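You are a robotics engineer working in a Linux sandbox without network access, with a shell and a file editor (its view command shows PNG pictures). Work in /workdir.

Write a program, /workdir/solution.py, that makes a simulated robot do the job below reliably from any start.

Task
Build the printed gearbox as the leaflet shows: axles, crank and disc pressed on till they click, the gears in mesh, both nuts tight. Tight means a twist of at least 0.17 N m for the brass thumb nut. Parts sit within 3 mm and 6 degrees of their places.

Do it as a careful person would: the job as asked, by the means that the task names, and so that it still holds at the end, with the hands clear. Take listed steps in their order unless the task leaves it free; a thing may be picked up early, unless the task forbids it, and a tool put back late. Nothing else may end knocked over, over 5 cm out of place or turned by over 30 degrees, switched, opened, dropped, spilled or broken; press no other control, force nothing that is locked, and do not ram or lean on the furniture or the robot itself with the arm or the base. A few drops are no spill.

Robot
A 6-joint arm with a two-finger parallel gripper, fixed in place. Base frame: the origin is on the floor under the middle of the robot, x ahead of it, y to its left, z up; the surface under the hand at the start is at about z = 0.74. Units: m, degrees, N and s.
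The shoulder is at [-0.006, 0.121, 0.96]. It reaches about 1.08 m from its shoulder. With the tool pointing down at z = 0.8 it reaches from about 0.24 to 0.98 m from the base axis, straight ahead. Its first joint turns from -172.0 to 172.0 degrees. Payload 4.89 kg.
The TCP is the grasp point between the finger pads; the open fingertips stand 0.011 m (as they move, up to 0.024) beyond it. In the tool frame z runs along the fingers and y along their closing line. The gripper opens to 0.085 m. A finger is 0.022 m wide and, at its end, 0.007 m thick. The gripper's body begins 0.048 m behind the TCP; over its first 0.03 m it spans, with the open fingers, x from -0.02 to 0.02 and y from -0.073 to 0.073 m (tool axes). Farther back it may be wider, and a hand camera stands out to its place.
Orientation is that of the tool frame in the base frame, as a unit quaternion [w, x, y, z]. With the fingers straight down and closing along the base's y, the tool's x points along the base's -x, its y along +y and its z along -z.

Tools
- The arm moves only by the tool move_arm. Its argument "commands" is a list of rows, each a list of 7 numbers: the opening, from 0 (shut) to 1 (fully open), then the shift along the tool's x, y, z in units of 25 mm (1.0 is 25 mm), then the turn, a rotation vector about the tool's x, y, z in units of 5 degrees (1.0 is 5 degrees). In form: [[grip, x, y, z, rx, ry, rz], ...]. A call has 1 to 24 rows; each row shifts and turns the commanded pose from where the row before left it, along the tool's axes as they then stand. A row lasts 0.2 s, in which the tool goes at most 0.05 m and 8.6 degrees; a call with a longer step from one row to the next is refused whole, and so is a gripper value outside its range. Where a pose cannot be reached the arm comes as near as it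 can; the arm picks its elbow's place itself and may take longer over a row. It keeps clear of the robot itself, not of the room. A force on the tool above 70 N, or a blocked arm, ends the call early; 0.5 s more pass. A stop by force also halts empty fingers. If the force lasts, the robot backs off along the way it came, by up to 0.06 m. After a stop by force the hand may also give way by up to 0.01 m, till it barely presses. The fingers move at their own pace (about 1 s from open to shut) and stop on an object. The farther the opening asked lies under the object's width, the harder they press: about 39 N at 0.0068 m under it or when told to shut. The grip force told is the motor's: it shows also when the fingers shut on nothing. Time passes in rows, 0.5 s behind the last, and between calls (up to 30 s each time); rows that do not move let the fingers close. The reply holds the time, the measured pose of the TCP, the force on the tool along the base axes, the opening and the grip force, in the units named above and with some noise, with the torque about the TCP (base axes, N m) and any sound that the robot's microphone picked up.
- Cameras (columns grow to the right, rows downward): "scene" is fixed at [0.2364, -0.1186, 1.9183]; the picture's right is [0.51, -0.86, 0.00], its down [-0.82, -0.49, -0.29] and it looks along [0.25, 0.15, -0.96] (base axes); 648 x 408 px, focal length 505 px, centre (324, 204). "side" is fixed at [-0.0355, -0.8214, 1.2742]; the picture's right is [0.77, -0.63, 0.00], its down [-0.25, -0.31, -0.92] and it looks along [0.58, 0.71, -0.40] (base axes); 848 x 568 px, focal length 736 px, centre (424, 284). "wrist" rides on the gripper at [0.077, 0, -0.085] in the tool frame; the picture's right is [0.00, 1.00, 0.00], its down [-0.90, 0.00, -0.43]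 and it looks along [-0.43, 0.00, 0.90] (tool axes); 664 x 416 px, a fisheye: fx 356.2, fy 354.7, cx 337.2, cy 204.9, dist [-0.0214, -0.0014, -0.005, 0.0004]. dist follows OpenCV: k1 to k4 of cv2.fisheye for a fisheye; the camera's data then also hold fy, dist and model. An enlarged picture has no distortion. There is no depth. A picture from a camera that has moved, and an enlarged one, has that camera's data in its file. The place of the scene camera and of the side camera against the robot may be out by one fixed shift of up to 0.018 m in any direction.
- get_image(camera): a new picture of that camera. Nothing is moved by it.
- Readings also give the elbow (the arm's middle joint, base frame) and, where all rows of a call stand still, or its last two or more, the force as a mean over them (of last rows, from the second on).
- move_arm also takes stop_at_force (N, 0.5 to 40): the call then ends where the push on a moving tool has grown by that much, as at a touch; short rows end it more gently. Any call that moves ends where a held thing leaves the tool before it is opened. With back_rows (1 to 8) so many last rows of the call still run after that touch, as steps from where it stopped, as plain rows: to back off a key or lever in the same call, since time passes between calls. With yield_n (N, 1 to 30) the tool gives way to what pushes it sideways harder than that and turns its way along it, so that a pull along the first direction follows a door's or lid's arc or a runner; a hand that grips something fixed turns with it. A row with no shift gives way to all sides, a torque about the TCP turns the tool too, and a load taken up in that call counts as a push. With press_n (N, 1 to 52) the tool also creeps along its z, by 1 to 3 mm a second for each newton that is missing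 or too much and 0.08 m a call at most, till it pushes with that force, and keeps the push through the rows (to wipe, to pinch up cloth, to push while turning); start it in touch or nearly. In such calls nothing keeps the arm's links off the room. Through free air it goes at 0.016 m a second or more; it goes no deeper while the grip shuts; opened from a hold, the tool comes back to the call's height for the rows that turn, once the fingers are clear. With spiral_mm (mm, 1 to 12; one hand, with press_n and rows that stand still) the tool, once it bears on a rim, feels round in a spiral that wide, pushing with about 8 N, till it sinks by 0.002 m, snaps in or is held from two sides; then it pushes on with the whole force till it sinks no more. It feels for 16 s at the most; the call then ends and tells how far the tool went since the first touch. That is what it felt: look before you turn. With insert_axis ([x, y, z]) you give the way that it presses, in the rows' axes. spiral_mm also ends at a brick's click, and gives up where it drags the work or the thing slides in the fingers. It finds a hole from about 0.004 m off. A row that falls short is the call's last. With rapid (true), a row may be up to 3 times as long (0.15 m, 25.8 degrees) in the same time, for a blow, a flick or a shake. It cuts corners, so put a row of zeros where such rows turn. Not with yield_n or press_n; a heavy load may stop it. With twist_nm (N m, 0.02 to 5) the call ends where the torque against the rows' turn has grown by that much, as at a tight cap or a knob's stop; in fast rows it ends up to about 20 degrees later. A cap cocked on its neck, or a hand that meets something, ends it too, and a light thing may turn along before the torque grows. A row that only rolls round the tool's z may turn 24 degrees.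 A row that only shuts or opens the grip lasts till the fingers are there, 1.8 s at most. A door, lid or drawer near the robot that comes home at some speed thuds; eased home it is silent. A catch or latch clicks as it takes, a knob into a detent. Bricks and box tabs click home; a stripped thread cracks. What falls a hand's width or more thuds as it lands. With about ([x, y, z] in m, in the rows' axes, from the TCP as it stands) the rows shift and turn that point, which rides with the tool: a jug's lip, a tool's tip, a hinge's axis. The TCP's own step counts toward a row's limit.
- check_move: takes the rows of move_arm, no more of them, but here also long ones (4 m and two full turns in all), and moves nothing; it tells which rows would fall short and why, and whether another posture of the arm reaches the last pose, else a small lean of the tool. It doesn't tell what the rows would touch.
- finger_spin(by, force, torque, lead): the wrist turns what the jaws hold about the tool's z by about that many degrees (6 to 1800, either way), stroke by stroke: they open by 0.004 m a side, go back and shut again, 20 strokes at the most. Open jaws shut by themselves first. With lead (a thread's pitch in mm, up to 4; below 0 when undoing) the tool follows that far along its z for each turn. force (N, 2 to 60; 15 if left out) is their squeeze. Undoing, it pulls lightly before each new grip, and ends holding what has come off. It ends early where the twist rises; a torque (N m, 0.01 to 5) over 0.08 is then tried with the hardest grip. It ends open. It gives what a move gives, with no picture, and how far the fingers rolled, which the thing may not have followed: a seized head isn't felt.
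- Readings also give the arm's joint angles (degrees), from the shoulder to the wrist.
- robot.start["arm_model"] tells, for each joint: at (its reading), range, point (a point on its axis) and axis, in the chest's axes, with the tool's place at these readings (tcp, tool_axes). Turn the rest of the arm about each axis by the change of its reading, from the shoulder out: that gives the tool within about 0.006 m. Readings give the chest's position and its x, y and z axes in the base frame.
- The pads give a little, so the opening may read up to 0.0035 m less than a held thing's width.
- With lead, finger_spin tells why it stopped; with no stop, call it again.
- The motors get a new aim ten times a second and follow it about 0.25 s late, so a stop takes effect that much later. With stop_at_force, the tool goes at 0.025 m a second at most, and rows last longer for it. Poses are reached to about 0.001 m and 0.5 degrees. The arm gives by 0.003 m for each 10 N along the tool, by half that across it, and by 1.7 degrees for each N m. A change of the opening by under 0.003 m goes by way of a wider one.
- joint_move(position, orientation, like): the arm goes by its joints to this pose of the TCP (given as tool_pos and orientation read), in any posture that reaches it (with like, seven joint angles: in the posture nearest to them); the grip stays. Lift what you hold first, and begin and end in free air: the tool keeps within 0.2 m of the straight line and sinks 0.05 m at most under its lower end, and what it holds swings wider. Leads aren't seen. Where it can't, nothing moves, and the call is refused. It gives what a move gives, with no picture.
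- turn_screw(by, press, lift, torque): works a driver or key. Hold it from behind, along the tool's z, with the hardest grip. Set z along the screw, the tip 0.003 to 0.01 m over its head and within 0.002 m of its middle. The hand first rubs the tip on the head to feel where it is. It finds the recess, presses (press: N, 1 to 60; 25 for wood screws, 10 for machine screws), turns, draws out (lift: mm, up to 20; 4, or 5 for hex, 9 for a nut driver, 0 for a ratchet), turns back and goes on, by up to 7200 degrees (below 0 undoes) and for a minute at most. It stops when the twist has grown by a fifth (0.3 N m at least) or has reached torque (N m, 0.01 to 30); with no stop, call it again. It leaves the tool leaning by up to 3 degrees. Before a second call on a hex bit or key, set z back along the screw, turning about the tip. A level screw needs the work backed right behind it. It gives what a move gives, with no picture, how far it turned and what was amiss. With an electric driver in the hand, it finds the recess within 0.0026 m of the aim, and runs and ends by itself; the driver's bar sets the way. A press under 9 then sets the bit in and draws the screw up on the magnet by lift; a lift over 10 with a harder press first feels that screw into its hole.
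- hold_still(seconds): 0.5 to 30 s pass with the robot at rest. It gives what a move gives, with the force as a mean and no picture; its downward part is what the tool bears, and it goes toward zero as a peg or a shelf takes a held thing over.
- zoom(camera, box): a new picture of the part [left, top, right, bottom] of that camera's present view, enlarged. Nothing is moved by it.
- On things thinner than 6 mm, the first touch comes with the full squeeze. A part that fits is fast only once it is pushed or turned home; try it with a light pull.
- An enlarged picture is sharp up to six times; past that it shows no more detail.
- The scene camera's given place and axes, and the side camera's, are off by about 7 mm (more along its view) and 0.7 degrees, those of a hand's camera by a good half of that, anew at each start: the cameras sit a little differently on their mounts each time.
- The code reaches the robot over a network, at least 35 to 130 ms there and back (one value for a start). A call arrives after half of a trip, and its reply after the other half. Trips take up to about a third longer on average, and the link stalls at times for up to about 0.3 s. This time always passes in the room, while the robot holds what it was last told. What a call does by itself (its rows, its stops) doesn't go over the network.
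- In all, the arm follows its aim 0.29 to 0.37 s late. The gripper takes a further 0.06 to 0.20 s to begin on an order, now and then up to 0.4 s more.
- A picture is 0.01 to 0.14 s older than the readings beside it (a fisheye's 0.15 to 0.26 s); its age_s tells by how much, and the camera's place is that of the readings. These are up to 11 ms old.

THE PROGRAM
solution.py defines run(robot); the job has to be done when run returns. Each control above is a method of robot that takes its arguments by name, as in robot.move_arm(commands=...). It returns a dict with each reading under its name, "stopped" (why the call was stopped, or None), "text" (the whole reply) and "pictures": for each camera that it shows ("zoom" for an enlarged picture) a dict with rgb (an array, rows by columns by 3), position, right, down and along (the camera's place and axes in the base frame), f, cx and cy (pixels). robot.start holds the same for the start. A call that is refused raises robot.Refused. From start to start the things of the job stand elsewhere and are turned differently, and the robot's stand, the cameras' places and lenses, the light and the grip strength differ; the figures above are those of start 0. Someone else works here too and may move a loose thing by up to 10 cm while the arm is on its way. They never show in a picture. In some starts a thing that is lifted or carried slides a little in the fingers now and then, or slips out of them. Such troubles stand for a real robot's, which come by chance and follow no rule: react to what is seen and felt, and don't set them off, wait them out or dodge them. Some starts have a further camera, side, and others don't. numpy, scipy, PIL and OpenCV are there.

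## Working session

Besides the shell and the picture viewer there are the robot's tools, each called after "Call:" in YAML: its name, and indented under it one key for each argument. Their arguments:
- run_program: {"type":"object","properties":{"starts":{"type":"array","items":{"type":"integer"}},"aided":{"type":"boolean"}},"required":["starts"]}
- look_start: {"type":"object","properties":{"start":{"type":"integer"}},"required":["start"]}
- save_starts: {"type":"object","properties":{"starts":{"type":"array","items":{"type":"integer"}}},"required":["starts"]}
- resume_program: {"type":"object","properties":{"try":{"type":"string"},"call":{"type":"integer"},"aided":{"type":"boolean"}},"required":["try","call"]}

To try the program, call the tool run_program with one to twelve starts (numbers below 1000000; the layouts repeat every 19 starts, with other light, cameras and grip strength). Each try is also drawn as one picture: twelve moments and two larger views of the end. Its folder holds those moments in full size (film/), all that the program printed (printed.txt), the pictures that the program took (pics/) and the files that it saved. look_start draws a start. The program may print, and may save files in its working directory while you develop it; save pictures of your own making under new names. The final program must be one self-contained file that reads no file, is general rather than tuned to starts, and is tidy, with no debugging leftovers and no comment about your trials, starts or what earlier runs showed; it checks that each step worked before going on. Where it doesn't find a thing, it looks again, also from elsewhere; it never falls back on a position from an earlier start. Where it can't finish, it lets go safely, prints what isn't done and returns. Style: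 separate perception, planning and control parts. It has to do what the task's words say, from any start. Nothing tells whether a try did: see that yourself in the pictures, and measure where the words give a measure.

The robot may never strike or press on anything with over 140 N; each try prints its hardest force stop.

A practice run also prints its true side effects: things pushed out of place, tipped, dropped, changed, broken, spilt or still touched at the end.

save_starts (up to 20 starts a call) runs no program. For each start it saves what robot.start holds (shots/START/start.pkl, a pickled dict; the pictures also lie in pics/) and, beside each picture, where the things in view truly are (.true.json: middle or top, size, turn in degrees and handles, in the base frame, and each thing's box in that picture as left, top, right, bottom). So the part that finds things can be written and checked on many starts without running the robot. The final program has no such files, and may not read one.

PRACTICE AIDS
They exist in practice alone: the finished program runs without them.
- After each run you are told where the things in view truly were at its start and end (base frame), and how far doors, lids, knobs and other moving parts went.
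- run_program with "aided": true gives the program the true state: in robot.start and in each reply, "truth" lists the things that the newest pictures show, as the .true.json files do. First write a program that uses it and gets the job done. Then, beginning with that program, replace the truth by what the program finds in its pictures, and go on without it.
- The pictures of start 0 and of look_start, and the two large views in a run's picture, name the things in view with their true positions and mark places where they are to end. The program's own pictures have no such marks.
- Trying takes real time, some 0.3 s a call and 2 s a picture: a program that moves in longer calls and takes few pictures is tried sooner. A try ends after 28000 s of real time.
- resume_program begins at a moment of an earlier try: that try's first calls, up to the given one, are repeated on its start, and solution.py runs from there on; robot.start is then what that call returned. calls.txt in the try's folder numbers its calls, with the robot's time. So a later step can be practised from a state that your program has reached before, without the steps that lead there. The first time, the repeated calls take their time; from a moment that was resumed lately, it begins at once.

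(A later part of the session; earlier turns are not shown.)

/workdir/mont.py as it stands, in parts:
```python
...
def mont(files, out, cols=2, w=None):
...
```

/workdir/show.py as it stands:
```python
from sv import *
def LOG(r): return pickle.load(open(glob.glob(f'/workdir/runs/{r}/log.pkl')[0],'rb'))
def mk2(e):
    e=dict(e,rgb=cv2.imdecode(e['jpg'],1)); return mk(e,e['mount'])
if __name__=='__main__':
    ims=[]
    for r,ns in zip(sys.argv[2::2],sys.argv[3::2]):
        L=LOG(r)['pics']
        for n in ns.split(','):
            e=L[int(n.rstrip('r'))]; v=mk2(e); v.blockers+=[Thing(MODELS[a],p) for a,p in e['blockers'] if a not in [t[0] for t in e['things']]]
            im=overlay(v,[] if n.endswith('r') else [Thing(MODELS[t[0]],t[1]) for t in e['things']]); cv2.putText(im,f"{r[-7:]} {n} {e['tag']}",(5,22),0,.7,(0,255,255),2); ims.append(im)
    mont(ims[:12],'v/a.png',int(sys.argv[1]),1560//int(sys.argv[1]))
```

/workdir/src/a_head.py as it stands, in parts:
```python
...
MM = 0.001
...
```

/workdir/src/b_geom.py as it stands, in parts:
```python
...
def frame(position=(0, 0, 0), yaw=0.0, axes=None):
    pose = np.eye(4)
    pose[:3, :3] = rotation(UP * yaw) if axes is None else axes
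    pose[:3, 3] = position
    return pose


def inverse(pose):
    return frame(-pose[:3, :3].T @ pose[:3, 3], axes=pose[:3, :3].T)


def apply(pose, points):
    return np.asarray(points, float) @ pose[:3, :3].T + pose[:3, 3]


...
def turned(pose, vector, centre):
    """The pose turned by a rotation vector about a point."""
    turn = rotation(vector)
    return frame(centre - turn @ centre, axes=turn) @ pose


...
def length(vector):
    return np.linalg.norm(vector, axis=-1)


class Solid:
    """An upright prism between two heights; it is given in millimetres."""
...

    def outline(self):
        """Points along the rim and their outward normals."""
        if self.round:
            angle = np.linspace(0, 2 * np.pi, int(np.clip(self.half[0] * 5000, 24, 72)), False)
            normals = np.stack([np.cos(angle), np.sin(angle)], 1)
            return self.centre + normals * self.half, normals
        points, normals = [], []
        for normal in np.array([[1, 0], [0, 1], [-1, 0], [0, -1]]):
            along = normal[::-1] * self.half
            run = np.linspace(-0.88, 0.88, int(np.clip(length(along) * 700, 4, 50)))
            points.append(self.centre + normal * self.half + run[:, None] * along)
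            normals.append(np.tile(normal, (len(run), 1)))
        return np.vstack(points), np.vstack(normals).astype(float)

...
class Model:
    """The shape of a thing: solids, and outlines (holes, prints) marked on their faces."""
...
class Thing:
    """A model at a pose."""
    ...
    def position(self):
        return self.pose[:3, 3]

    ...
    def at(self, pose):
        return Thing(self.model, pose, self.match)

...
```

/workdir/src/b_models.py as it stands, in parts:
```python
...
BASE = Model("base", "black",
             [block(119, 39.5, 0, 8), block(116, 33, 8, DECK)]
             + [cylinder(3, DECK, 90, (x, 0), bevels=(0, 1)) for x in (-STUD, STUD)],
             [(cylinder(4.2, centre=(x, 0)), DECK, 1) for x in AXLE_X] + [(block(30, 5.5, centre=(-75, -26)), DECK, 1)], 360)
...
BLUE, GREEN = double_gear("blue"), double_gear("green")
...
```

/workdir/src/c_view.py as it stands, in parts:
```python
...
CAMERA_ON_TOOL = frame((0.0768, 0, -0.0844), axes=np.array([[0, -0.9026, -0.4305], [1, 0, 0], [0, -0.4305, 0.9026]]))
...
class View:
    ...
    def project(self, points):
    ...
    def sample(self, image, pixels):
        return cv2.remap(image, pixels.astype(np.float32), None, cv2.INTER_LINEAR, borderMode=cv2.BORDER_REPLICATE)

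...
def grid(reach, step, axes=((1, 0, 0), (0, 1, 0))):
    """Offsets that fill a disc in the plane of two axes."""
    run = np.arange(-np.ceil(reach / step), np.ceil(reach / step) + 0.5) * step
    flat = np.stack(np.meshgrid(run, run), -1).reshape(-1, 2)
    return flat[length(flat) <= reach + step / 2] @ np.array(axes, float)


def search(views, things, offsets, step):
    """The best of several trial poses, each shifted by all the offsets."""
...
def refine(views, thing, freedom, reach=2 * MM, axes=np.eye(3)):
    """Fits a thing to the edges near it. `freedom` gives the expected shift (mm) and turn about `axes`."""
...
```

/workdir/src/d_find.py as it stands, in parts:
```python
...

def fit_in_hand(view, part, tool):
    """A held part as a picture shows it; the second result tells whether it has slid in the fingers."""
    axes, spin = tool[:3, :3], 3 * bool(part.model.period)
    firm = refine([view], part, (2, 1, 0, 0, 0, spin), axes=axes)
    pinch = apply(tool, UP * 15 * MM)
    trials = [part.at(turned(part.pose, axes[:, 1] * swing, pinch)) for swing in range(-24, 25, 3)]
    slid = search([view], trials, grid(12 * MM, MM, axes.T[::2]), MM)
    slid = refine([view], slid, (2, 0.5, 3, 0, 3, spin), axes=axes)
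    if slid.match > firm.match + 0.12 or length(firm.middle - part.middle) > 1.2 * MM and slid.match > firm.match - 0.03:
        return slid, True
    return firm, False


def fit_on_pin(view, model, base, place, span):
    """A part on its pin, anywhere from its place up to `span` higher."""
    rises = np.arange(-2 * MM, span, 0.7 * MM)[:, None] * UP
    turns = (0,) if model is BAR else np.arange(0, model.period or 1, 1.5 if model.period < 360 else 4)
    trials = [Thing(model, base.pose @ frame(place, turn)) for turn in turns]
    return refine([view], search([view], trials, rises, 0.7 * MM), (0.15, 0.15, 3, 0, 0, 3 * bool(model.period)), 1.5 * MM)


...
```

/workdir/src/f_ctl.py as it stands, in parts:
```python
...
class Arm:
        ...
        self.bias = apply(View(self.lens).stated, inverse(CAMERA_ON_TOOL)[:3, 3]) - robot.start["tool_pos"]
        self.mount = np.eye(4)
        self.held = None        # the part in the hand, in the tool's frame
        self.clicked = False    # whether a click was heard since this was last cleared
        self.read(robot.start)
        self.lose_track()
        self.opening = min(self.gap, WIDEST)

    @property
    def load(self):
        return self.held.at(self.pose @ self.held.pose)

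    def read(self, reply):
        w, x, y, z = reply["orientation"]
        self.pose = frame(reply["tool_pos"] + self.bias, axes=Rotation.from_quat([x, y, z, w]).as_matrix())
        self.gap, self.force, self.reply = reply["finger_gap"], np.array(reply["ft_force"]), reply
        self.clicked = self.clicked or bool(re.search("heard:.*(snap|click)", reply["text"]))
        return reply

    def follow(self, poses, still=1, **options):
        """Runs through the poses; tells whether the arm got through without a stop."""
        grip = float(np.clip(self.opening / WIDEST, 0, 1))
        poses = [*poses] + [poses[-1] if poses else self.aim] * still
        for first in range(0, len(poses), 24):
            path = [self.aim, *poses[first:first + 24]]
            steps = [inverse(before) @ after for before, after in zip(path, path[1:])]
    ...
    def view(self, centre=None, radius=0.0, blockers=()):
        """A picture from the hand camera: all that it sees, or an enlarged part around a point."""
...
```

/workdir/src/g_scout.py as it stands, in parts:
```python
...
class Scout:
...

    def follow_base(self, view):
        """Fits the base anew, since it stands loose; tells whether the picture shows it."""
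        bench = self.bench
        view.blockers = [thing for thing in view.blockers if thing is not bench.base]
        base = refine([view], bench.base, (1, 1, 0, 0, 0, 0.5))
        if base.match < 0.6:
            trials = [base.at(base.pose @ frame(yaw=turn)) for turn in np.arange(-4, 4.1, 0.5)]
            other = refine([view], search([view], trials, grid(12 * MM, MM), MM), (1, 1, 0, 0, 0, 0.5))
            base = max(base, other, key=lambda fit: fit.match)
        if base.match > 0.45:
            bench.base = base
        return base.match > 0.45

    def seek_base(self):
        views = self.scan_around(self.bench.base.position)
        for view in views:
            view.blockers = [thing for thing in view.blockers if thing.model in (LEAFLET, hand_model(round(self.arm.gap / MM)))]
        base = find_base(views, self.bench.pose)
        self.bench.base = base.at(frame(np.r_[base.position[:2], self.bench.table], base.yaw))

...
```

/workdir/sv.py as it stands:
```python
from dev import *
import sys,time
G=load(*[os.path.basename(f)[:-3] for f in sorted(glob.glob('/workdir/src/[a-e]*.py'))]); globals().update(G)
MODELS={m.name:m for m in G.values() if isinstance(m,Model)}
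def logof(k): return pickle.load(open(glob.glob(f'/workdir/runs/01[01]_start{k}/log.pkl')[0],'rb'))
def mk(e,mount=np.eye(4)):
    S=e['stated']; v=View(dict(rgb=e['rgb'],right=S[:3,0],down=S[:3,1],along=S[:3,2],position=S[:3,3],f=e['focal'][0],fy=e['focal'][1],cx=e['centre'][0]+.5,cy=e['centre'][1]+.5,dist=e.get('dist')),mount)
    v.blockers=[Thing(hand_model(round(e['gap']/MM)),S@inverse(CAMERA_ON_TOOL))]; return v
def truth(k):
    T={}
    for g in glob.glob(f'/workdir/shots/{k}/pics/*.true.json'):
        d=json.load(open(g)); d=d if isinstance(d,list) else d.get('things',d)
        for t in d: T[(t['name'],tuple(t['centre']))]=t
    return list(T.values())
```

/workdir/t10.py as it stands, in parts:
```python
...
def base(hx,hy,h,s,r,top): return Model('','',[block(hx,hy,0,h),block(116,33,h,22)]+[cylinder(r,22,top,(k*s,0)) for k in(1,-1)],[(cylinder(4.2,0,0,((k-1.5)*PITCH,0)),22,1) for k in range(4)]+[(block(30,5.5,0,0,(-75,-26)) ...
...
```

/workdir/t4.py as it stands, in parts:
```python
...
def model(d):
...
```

View /workdir/v/a.png

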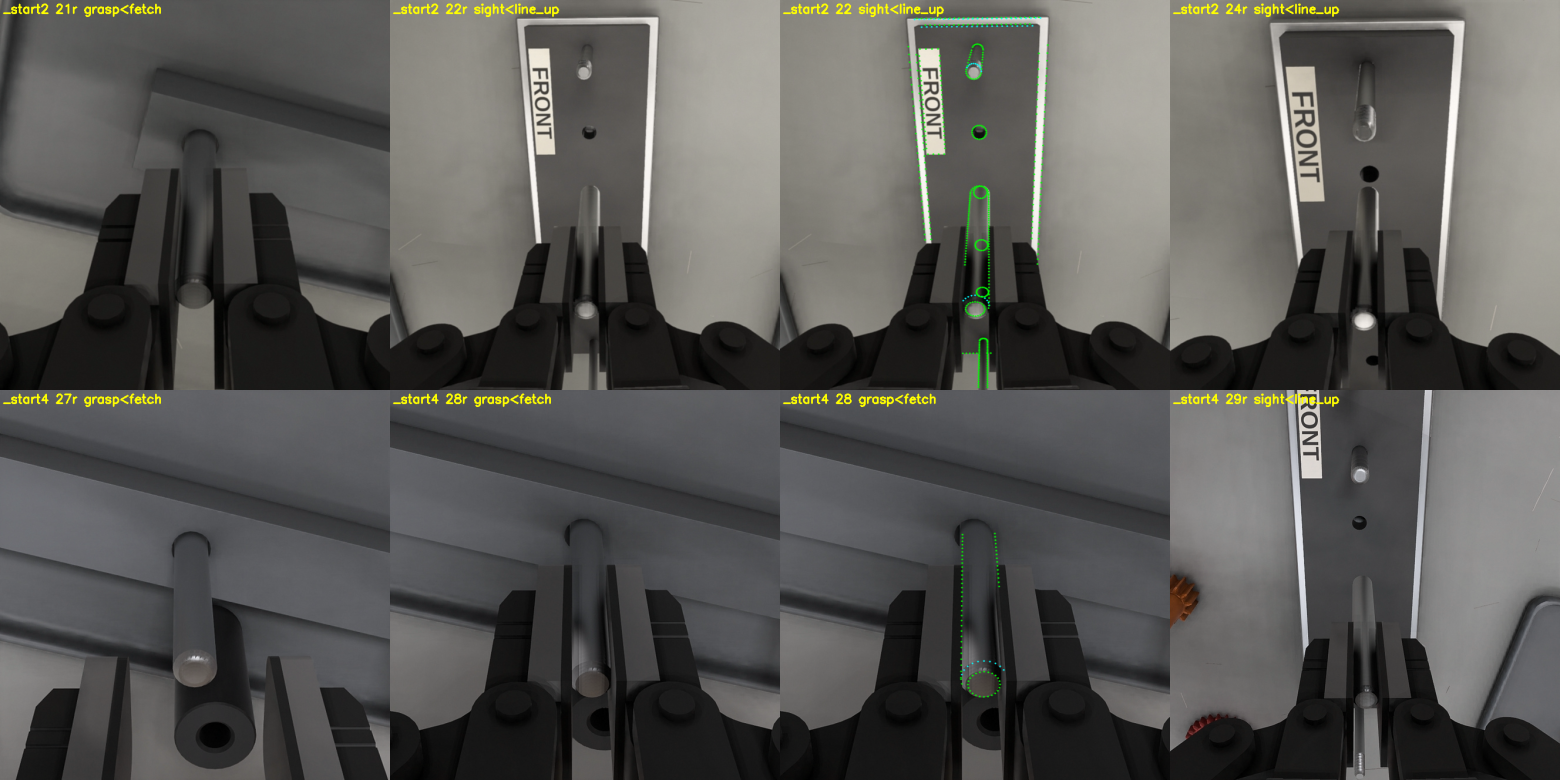

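```bash
cd /workdir && cat > tr.sh <<'EOF'
#!/bin/bash
# tr.sh run from to
awk -v a=$2 -v b=$3 '$1+0>=a && $1+0<=b' runs/$1/trace.txt | sed -E 's/stopped in row//; s/the force on the tool changed by as much as was asked.*/FORCE/; s/it sank and bears again.*(\[.the tool went)/SANK \1/; s/the tool went since the first touch//; s/ +/ /g; s/<carry_out//' | cut -c1-${4:-200}
EOF
chmod +x tr.sh; ./tr.sh 012_start3 640 662; ./tr.sh 012_start3 712 733;  ./tr.sh 012_start3 755 1031; ./tr.sh 012_start0 556 578
```

```text
 641.4 lift<fetch [517. -90.8 801.1] held@[104.3 -95.1 8.6] F [-0.1, 0.4, -0.5] Mz 0.01 gap 0.0172 41.4 
 645.5 travel<line_up [611.2 33.5 873.7] held@[-19. 0.6 81.2] F [-0.9, 0.3, 0.7] Mz 0.02 gap 0.0172 41.4 
 645.5 pic 105 sight<line_up
 645.5 in hand medium spacer SLID moved [-0.3 0.1 -2.3] tilt 0.1 m 0.79 (was 0.81)
 645.5 base True base [612. 14. 738.9] yaw -89.5 tilt 0.0 m 0.79
 647.8 sink<line_up [611.2 33.7 857.8] held@[-19.3 -0. 67.5] F [0.2, 0.1, 0.0] Mz 0.0 gap 0.0172 41.9 
 649.3 sink<line_up [612.1 33.9 852.7] held@[-19.6 0.6 62.4] F [-0.5, -0.3, 0.6] Mz -0.02 gap 0.0172 41.7 
 653.7 lower [611.6 33.9 816.5] held@[-19.5 0.1 26.2] F [-0.2, -1.7, -0.4] Mz 0.0 gap 0.0172 42.1 18: FORCE
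 654.8 ease [611.5 33.8 816.6] held@[-19.4 0. 26.3] F [-0.4, -0.4, 0.7] Mz 0.0 gap 0.0172 41.6 
 656.3 set_fingers<let_go [611.6 33.8 816.6] F [-0.1, 0.7, 0.1] Mz -0.01 gap 0.0279 0.1 
 658.2 rise<let_go [612. 34.9 881.8] F [-0.1, -0.2, 0.0] Mz 0.02 gap 0.0279 0.1 
 660.1 set_fingers<rise [612. 34.8 881.7] F [1.3, 0.4, 0.0] Mz -0.01 gap 0.0851 0.1 
 660.1 pic 106 on_pin<inspect
 660.1 base True base [611.6 14.5 738.9] yaw -89.6 tilt 0.0 m 0.89
 660.1 on pin medium spacer [-0.1 0. -0.6] yaw 0.0 m 0.85
 660.1 ===== 14 the short spacer at x = 19 mm
 713.0 set_fingers<grasp [ 729.4 -284. 779.1] F [0.2, -0.7, -0.2] Mz 0.03 gap 0.0304 41.8 
 713.0 pic 116 grasp<fetch
 713.0 refit bridge bar [ 729.6 -283.7 756.9] yaw -89.8 tilt 0.0 m 0.90 moved [0.2 0.2 0. ]
 714.9 lift<fetch [ 728.6 -283. 810. ] held@[298.2 115. 26.8] F [-0.4, 0.6, -0.3] Mz 0.03 gap 0.0304 41.3 
 719.2 travel<line_up [611.5 14.7 862.2] held@[-0.4 0.2 79. ] F [-0.4, 0.1, -1.0] Mz -0.01 gap 0.0304 41.1 
 719.2 pic 117 sight<line_up
 719.2 in hand bridge bar SLID moved [0. 0. 1.5] tilt 0.0 m 0.91 (was 0.90)
 719.2 base True base [611.7 14.2 738.9] yaw -89.6 tilt 0.0 m 0.90
 720.8 sink<line_up [611.5 14.7 862.2] held@[-0.5 0.1 77.4] F [0.8, 0.3, -0.2] Mz -0.03 gap 0.0304 41.4 
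 722.1 sink<line_up [611.7 14.2 859.1] held@[-0. 0.2 74.3] F [0.0, -1.1, -0.8] Mz 0.0 gap 0.0304 41.7 
 725.8 lower [612.2 14.4 830.6] held@[-0.2 0.7 45.8] F [0.0, -0.1, 0.7] Mz 0.04 gap 0.0304 42.0 15: FORCE
 726.9 ease [612.1 14.4 830.6] held@[-0.2 0.6 45.8] F [0.2, 0.1, 0.5] Mz 0.02 gap 0.0304 41.5 
 728.5 set_fingers<let_go [612.1 14.4 830.6] F [0.0, -0.3, -0.2] Mz -0.02 gap 0.04 0.2 
 730.2 rise<let_go [610.9 14.2 880.6] F [0.0, -0.1, -0.1] Mz 0.02 gap 0.04 0.2 
 732.1 set_fingers<rise [611.2 13.2 880.3] F [0.7, 0.1, 0.5] Mz -0.02 gap 0.0851 0.0 
 732.1 pic 118 on_pin<inspect
 732.1 base True base [611.6 14.2 738.9] yaw -89.6 tilt 0.0 m 0.90
 732.1 on pin bridge bar [-0.2 0.4 -0.3] yaw -0.2 m 0.91
 732.1 ===== 16 the thumb nut at x = -104 mm
 755.3 travel<line_up [608.3 126.2 878.9] held@[-111.2 -2.1 89.1] F [0.1, -1.5, -1.0] Mz -0.01 gap 0.0244 42.1 
 757.4 travel<line_up [610.5 119.8 870.8] held@[-105. -0.1 81. ] F [0.0, 0.8, 0.5] Mz -0.02 gap 0.0244 41.4 
 757.4 pic 123 sight<line_up
 757.4 in hand thumb nut moved [-0.1 0. -0. ] tilt 0.3 m 0.65 (was 0.73)
 757.4 base True base [611.7 14.5 738.9] yaw -89.6 tilt 0.0 m 0.78
 759.4 sink<line_up [610.3 120. 864.5] held@[-104.8 -0.4 74.7] F [-0.9, 0.2, -0.7] Mz 0.01 gap 0.0244 41.9 
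 760.7 sink<line_up [610.5 120. 861.4] held@[-104.8 -0.2 71.6] F [0.1, -0.1, -0.5] Mz -0.02 gap 0.0244 41.8 
 762.6 lower [610.6 118.7 849.3] held@[-103.5 -0.1 59.5] F [-0.1, -0.2, 0.2] Mz 0.02 gap 0.0244 41.7 7: FORCE
 763.7 ease<tighten [610.6 118.7 849.3] held@[-103.4 -0.2 59.5] F [-2.7, -0.3, 1.2] Mz -0.01 gap 0.0244 42.3 
 829.0 spin<tighten [610.4 117.8 846.5] F [0.6, 0.0, 0.8] Mz 0.0 gap 0.0373 0.1 ['fingers rolled: 960.0', 'strokes: 6']
 892.8 spin<tighten [610.9 117.5 844.2] F [-0.2, 0.2, 0.4] Mz -0.03 gap 0.0373 0.2 ['fingers rolled: 900.0', 'strokes: 6']
 929.4 spin<tighten [611.1 117.6 844. ] F [0.0, 0.0, -0.4] Mz -0.03 gap 0.0373 0.0 the twist at the wrist rose to the torque asked for ['fingers rolled: 304.0', 'strokes: 4']
 931.1 set_fingers<tighten [611.1 117.6 844. ] F [-0.9, -0.7, 1.5] Mz -0.05 gap 0.0242 41.4 
 932.0 tighten [611.2 117.6 844.1] F [0.1, 0.6, -0.5] Mz -0.17 gap 0.0241 41.7 2: the torque grew by the amount asked; the commanded pose is now the measured one 
 933.5 set_fingers<let_go [611.1 117.6 844.1] F [-0.3, 0.2, -0.1] Mz 0.02 gap 0.0346 0.1 
 935.0 rise<let_go [609.5 118.1 876.6] F [0.6, 0.2, -0.5] Mz -0.01 gap 0.0346 0.0 
 937.0 set_fingers<rise [609.6 118.1 876.5] F [-0.1, -0.2, -0.6] Mz -0.01 gap 0.0852 0.1 
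 937.0 pic 124 on_pin<inspect
 937.0 base True base [611.2 14.5 738.9] yaw -89.6 tilt 0.0 m 0.80
 937.0 on pin thumb nut [ 0. 0. -0.1] yaw 0.0 m 0.61
 937.0 ===== 17 the thumb nut at x = 104 mm
 941.3 travel<close_up [583.9 385.3 854.8] F [0.1, -0.7, 0.1] Mz 0.01 gap 0.0852 0.0 
 941.3 pic 125 close_up<examine
 941.3 fit thumb nut [579.6 379.4 744.9] yaw 0.0 tilt 0.0 m 0.74
 941.3 pic 126 examine<choose
 941.3 grip 0s pitch 0 yaw 30 held [ 0. 0. 25.7] w 0.025 o 0.039 direct True
 943.6 set_fingers<grasp [584. 385.4 854. ] F [-0.1, -0.2, 0.7] Mz -0.01 gap 0.0392 0.1 
 945.7 travel<grasp [579.2 379.1 786.9] F [0.4, 0.4, 0.0] Mz 0.0 gap 0.0392 0.0 
 945.7 pic 127 grasp<fetch
 945.7 refit thumb nut [579.6 379.4 744.9] yaw 0.0 tilt 0.0 m 0.81 moved [-0. 0. 0.]
 947.6 grasp<fetch [578.9 378.9 770.7] F [0.0, -0.2, -0.1] Mz 0.01 gap 0.0392 0.0 
 949.4 set_fingers<grasp [578.9 378.9 770.9] F [0.1, -0.2, 1.1] Mz 0.01 gap 0.0244 42.1 
 949.4 pic 128 grasp<fetch
 949.4 refit thumb nut [579.4 379.8 744.9] yaw 0.0 tilt 0.0 m 0.75 moved [-0.1 0.2 0. ]
 951.0 lift<fetch [578.6 379. 801.2] held@[-365.3 -29.5 14.1] F [-1.3, -0.2, 0.4] Mz -0.01 gap 0.0244 41.5 
 956.8 travel<line_up [611.7 -90. 866.8] held@[105.3 0. 79.7] F [-0.1, 0.4, -1.5] Mz -0.04 gap 0.024 41.6 
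 956.8 pic 129 sight<line_up
 956.8 in hand thumb nut SLID moved [-4.7 -0.1 7.8] tilt 2.1 m 0.61 (was 0.75)
 956.8 base True base [611.3 14.7 738.9] yaw -89.4 tilt 0.0 m 0.78
 959.4 travel<line_up [612.9 -85.3 874.4] held@[104.3 0.7 79.4] F [-0.1, 0.4, -0.7] Mz 0.01 gap 0.024 41.8 
 959.4 pic 130 sight<line_up
 959.4 in hand thumb nut moved [ 0. -0.1 0. ] tilt 0.0 m 0.59 (was 0.61)
 959.4 base True base [611.2 14.9 738.9] yaw -89.4 tilt 0.0 m 0.77
 960.9 sink<line_up [612.9 -85.5 872.3] held@[104.7 0.8 77.3] F [-0.4, -0.2, -0.6] Mz -0.02 gap 0.024 42.1 
 962.2 sink<line_up [613. -85.5 869.3] held@[104.7 0.9 74.3] F [0.0, 0.1, -1.0] Mz 0.0 gap 0.024 42.0 
 963.5 sink<line_up [611.6 -85. 873.1] held@[104.2 -0.5 78.1] F [-0.4, 0.4, 0.2] Mz -0.01 gap 0.024 41.1 
 964.8 sink<line_up [611.7 -84.9 869.2] held@[104.1 -0.4 74.2] F [-0.4, 0.0, -0.5] Mz -0.02 gap 0.024 41.9 
 967.0 lower [611.5 -84.8 857.6] held@[104. -0.6 62.6] F [0.1, -0.2, -0.5] Mz 0.01 gap 0.024 41.9 8: FORCE
 968.1 ease<tighten [611.5 -84.8 857.6] held@[104. -0.6 62.6] F [0.1, -1.1, 0.4] Mz -0.02 gap 0.024 41.5 
 988.8 spin<tighten [611.6 -83. 855. ] F [0.3, 0.4, 0.2] Mz -0.01 gap 0.0112 41.6 the grip shut on nothing ['fingers rolled: 90.0', 'strokes: 2']
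 1009.1 spin<tighten [612.8 -84.9 853.3] F [0.4, -0.2, 0.6] Mz 0.02 gap 0.0002 34.3 the grip shut on nothing ['fingers rolled: 180.0', 'strokes: 2']
 1011.3 spin<tighten [612.8 -84.9 853.3] F [0.1, -0.7, 0.0] Mz -0.01 gap 0.0002 33.7 the jaws are shut, and hold nothing ['fingers rolled: 0.0', 'strokes: 0']
 1013.5 spin<tighten [612.8 -84.9 853.3] F [-0.6, 0.3, 0.0] Mz 0.01 gap 0.0002 34.2 the jaws are shut, and hold nothing ['fingers rolled: 0.0', 'strokes: 0']
 1015.7 spin<tighten [612.8 -84.9 853.3] F [0.0, -0.1, 0.4] Mz 0.02 gap 0.0002 34.0 the jaws are shut, and hold nothing ['fingers rolled: 0.0', 'strokes: 0']
 1018.0 spin<tighten [612.8 -84.9 853.3] F [0.4, 0.0, 0.1] Mz 0.03 gap 0.0002 34.1 the jaws are shut, and hold nothing ['fingers rolled: 0.0', 'strokes: 0']
 1018.0 !! the thumb nut at x = 104 mm: it did not come tight
 1019.1 rise<withdraw [612.5 -84.3 864.7] F [-0.5, -0.5, -0.2] Mz 0.0 gap 0.0002 33.7 
 1021.4 set_fingers<rise [612.5 -84.3 864.7] F [0.5, -0.1, 0.3] Mz 0.01 gap 0.0849 0.1 
 1021.4 pic 131 on_pin<bring
 1021.4 base True base [611.5 14.6 738.9] yaw -88.9 tilt 0.0 m 0.75
 1021.4 on pin thumb nut [-0. -0. -4.] yaw 0.0 m 0.25
 1023.3 travel<on_pin [577.7 -89.2 920. ] F [0.5, -0.4, -0.4] Mz 0.01 gap 0.0849 0.0 
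 1023.3 pic 132 on_pin<bring
 1023.3 base True base [606.7 14.5 738.9] yaw -89.5 tilt 0.0 m 0.71
 1023.3 on pin thumb nut [0. 0. 0.9] yaw 0.0 m 0.20
 1029.2 travel<on_pin [645.3 -89.4 921.1] F [0.4, 0.0, 0.0] Mz 0.01 gap 0.0849 0.0 
 1030.3 travel<on_pin [646.4 -89.3 921.5] F [-0.4, 0.3, 0.7] Mz -0.02 gap 0.0849 0.0 
 1030.3 pic 133 on_pin<bring
 1030.3 base True base [610.9 14.5 738.9] yaw -89.3 tilt 0.0 m 0.85
 1030.3 on pin thumb nut [-0. -0. 2.8] yaw 0.0 m 0.12
 561.1 travel<close_up [664.3 492.6 862.4] F [0.0, 0.5, 0.1] Mz 0.0 gap 0.0851 0.1 
 561.1 pic 89 close_up<examine
 561.1 fit pillar [653.8 487.4 739. ] yaw 0.0 tilt 0.0 m 0.89
 561.1 pic 90 examine<choose
 561.1 grip 3s pitch 0 yaw 30 held [ 4. 0. 53.9] w 0.018 o 0.032 direct True
 566.7 set_fingers<grasp [664.3 492.5 862.4] F [-0.8, 0.0, 0.0] Mz 0.0 gap 0.0319 0.1 
 568.9 travel<grasp [657.1 488. 815.7] F [-0.1, -0.5, 0.3] Mz -0.01 gap 0.0319 0.0 
 568.9 pic 91 grasp<fetch
 568.9 refit pillar [654. 488. 739.] yaw 0.0 tilt 0.0 m 0.91 moved [0.2 0.6 0. ]
 571.2 grasp<fetch [655.7 490.4 793.3] F [0.5, -0.5, -0.9] Mz -0.01 gap 0.0319 0.0 
 572.9 set_fingers<grasp [655.7 490.4 793.2] F [0.7, 0.6, 0.4] Mz 0.0 gap 0.0175 38.6 
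 572.9 pic 92 grasp<fetch
 572.9 refit pillar [653.2 489.1 739. ] yaw 0.0 tilt 0.0 m 0.82 moved [-0.2 0. 0. ]
 574.8 lift<fetch [655.9 491.9 823.3] held@[419.5 391.4 7.9] F [0.0, -0.7, -0.9] Mz 0.01 gap 0.0175 38.5 
 574.8 !! the pillar at x = -104 mm: there is no way to its place
 576.8 rise<withdraw [656.9 490.7 895.9] held@[419.7 389.9 80.5] F [-1.3, -1.3, -0.8] Mz -0.02 gap 0.0175 38.5 
 576.8 !! the pillar at x = -104 mm: there is no way to its place
 578.0 rise<withdraw [656.9 490.7 896. ] held@[419.7 389.9 80.6] F [-0.5, 1.3, -0.1] Mz -0.02 gap 0.0175 38.1 
 578.0 !! the pillar at x = -104 mm: there is no way to its place
```

```bash
cd /workdir && cat > t33.py <<'EOF'
from show import *
def inhand(e,size=520,half=.03):
    """picture re-projected on the tool's plane, centred on the held part"""
    v=mk2(e); tool=v.stated@inverse(CAMERA_ON_TOOL); return v,tool
def warp(v,tool,c,half=.028,size=390):
    eye=apply(inverse(tool),v.eye); d=(c-eye)/length(c-eye); r=np.array([0,1.,0]); dn=np.cross(d,r)
    g=np.linspace(-half,half,size); P=c+g[None,:,None]*r+g[:,None,None]*dn
    return v.sample(v.rgb,v.project(apply(tool,P)))[:,:,::-1].copy()
if __name__=='__main__':
    ims=[]
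    for r,ns in zip(sys.argv[1::2],sys.argv[2::2]):
        L=LOG(r)['pics']; ns=list(map(int,ns.split(',')))
        for a,b in zip(ns[::2],ns[1::2]):
            h=Thing(MODELS[L[b]['held'][0]],L[b]['held'][1]); c=h.middle
            W=[warp(*inhand(L[n]),c,max(.025,min(h.model.height*.6,.05))) for n in (a,b)]
            ims+=[W[0],W[1],np.dstack([W[0][...,1],W[0][...,1],W[1][...,1]])]
    mont(ims,'v/a.png',6 if len(ims)>3 else 3,260 if len(ims)>3 else 520)
EOF
python t33.py 012_start3 128,129,104,105,116,117,122,123 012_start2 21,22 012_start4 28,29
```

```text
(no output)
```

View /workdir/v/a.png

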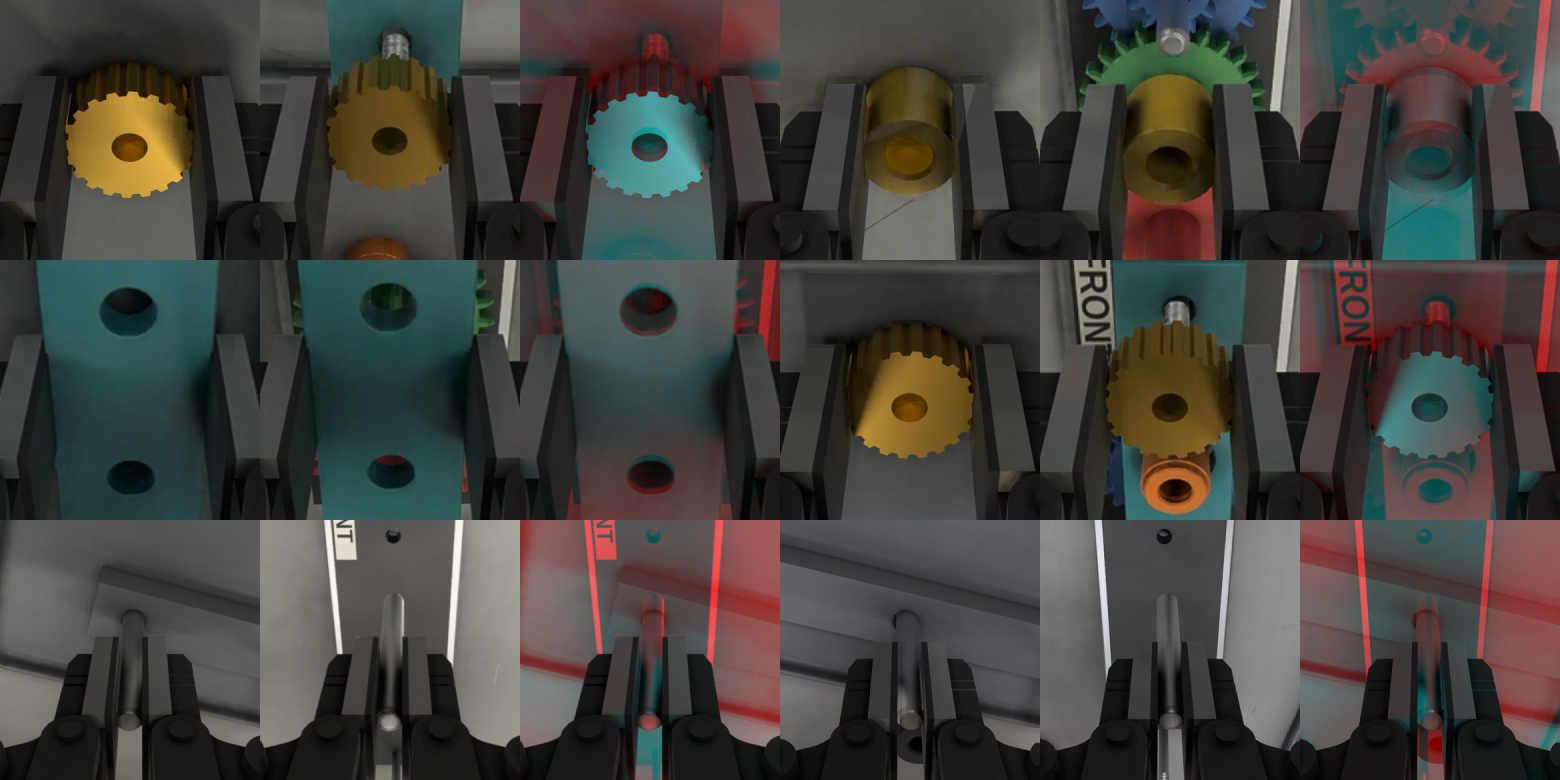

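```bash
cd /workdir && python show.py 4 012_start3 131,132,133,134r,135r,136r,140r,141r; grep "parts " runs/012_start3/trace.txt | tail -3 | cut -c1-300
```

```text
 1688.0 parts 0s disc [ 567. -409.] 0.96; crank [ 604. -234.] 0.83
 1715.3 parts 5s disc [ 567. -409.] 0.96; crank [ 604. -234.] 0.83
 1751.7 parts 7s disc [ 567. -409.] 0.96; crank [ 604. -234.] 0.83
```

View /workdir/v/a.png

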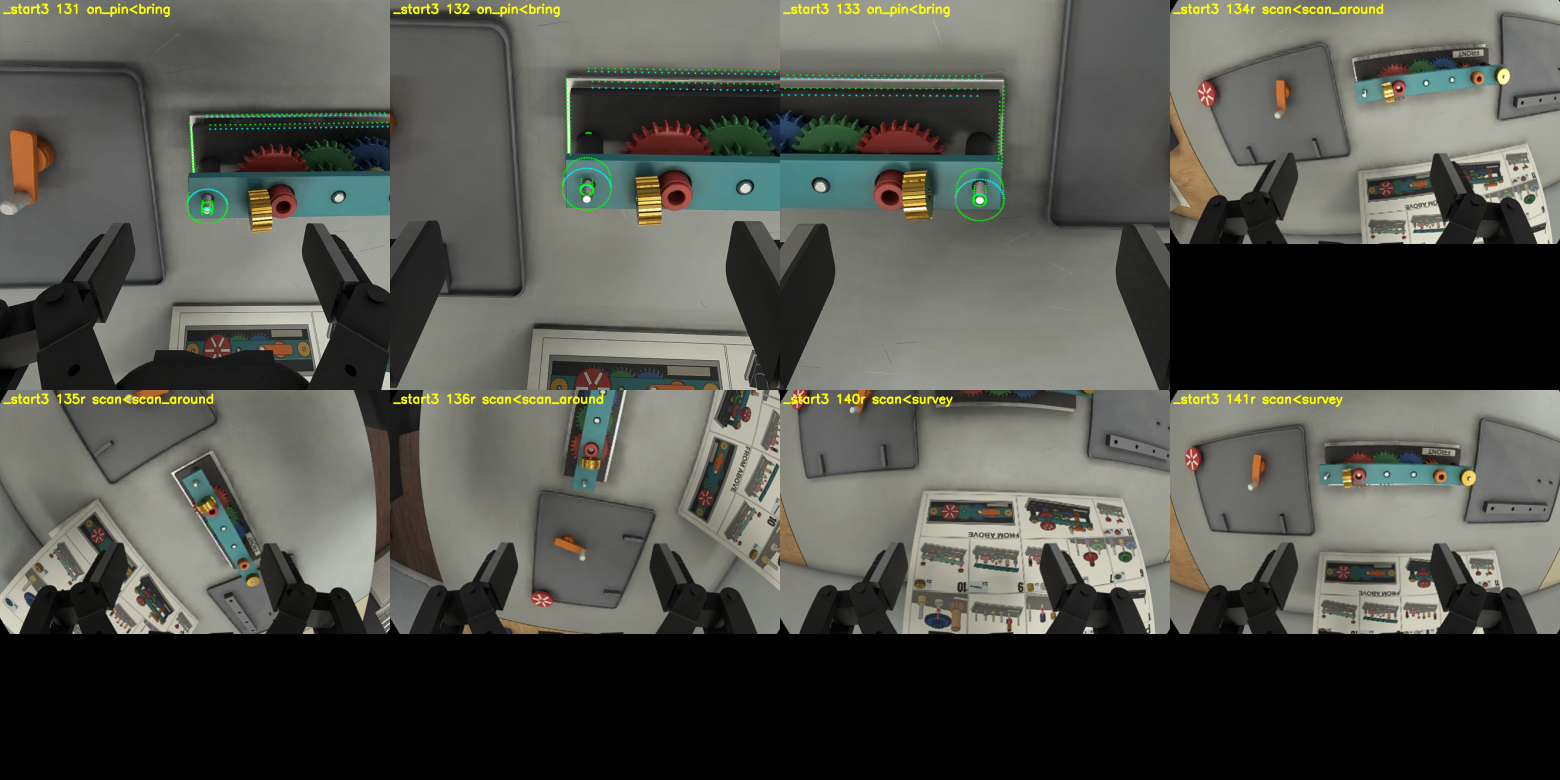

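```bash
cd /workdir && python - <<'EOF'
def sub(p,*pairs):
    s=open(p).read()
    for a,b in pairs:
        assert s.count(a)==1,(p,a,s.count(a)); s=s.replace(a,b)
    open(p,'w').write(s)
def between(p,a,b,new):
    s=open(p).read(); i=s.index(a); j=s.index(b,i); open(p,'w').write(s[:i]+new+s[j:])
open('ed.py','w').write('''def sub(p,*pairs):
    p='/workdir/'+p; s=open(p).read()
    for a,b in pairs:
        assert s.count(a)==1,(p,a,s.count(a)); s=s.replace(a,b)
    open(p,'w').write(s)
def between(p,a,b,new):
    p='/workdir/'+p; s=open(p).read(); i=s.index(a); j=s.index(b,i) if b else len(s); open(p,'w').write(s[:i]+new+s[j:])
''')
between('src/d_find.py','def fit_in_hand','def fit_on_pin','''def fit_in_hand(view, part, tool):
    """A held part as a picture shows it. A picture hardly tells a slide along the line of sight, so none is assumed."""
    across, spin = tool[:3, 1], 3 * bool(part.model.period)
    sight = part.middle - view.eye - across * ((part.middle - view.eye) @ across)
    aside = np.cross(across, sight) / length(sight)
    firm = refine([view], part, (2, 1, 0, 0, 0, spin), axes=tool[:3, :3])
    if firm.match > 0.75 * part.match and length(firm.middle - part.middle) < 0.7 * MM:
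        return firm
    fits, axes = [], np.array([aside, across, np.cross(aside, across)]).T
    for swings, reach in (((0,), 4), (range(-30, 31, 2), 12)):
        trials = [part.at(turned(part.pose, across * swing, part.middle)) for swing in swings]
        fit = search([view], trials, np.arange(-reach, reach, 0.4)[:, None] * aside * MM, 0.4 * MM)
        fit = refine([view], fit, (2, 0.5, 0, 0, 2 * (len(swings) > 1), 0), MM, axes)
        fits.append(refine([view], fit, (0.2, 0.5, 0, 0, 0, spin), MM, tool[:3, :3]))
    return fits[fits[1].match > fits[0].match + 0.12]


''')
sub('src/b_geom.py',('''    def outline(self):
        """Points along the rim''','''    def moved(self, offset):
        (x, y, z), (low, high) = offset / MM, np.array([self.low, self.high]) / MM
        return Solid(self.half / MM, low + z, high + z, self.centre / MM + (x, y), self.round, self.bevels / MM)

    def outline(self):
        """Points along the rim'''))
sub('src/d_find.py',('''    @property
    def needed(self):''','''    @property
    def frame_work(self):
        """The base and those fitted parts that do not turn, as one thing."""
        parts = [part for part in self.fitted if part.model.period in (0, 180) and part.model not in (BLUE, GREEN)]
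        solids = [solid.moved(part.position) for part in parts for solid in part.model.solids]
        marks = [(solid.moved(part.position), z + part.position[2] / MM, side) for part in parts for solid, z, side in part.model.marks]
        return Thing(Model("frame", "black", BASE.solids + solids, BASE.marks + marks, 360), self.base.pose)

    @property
    def needed(self):'''))
between('src/g_scout.py','    def follow_base','    def seek_base','''    def follow_base(self, view):
        """Fits the base anew, since it stands loose; tells whether the picture shows it."""
        bench, work, blockers = self.bench, self.bench.frame_work, view.blockers
        view.blockers = [thing for thing in blockers if thing.model is not BASE and thing.model.colour != "teal"]
        view.blockers = [thing for thing in view.blockers if thing.model.period or thing not in view.fixed]
        work = refine([view], work, (1, 1, 0, 0, 0, 0.5))
        if work.match < 0.55:
            trials = [work.at(work.pose @ frame(yaw=turn)) for turn in np.arange(-4, 4.1, 0.5)]
            other = refine([view], search([view], trials, grid(12 * MM, MM), MM), (1, 1, 0, 0, 0, 0.5))
            work = other if other.match > work.match + 0.1 else work
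        view.blockers = [thing for thing in blockers if thing.model is not BASE]
        if work.match > 0.4:
            bench.base = refine([view], bench.base.at(work.pose), (0.3, 0.3, 0, 0, 0, 0.2), MM)
        return work.match > 0.4

''')
EOF
sed -n '/def view/,$p' src/f_ctl.py
```

```text
    def view(self, centre=None, radius=0.0, blockers=()):
        """A picture from the hand camera: all that it sees, or an enlarged part around a point."""
        if centre is None:
            picture = self.robot.get_image(camera="wrist")["pictures"]["wrist"]
        else:
            whole = View(self.lens)
            whole.stated = self.pose @ CAMERA_ON_TOOL
            whole.remount(self.mount)
            half = np.clip(radius / whole.pixel(centre), 56, whole.size[1] / 2)
            middle = np.clip(whole.project(centre), half, whole.size - half)
            box = np.r_[middle - half, middle + half].round().astype(int).tolist()
            picture = self.robot.zoom(camera="wrist", box=box)["pictures"]["zoom"]
        view = View(picture, self.mount, blockers)
        self.pose = view.stated @ inverse(CAMERA_ON_TOOL)
        view.blockers.append(Thing(hand_model(round(self.gap / MM)), self.pose))
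        return view
```

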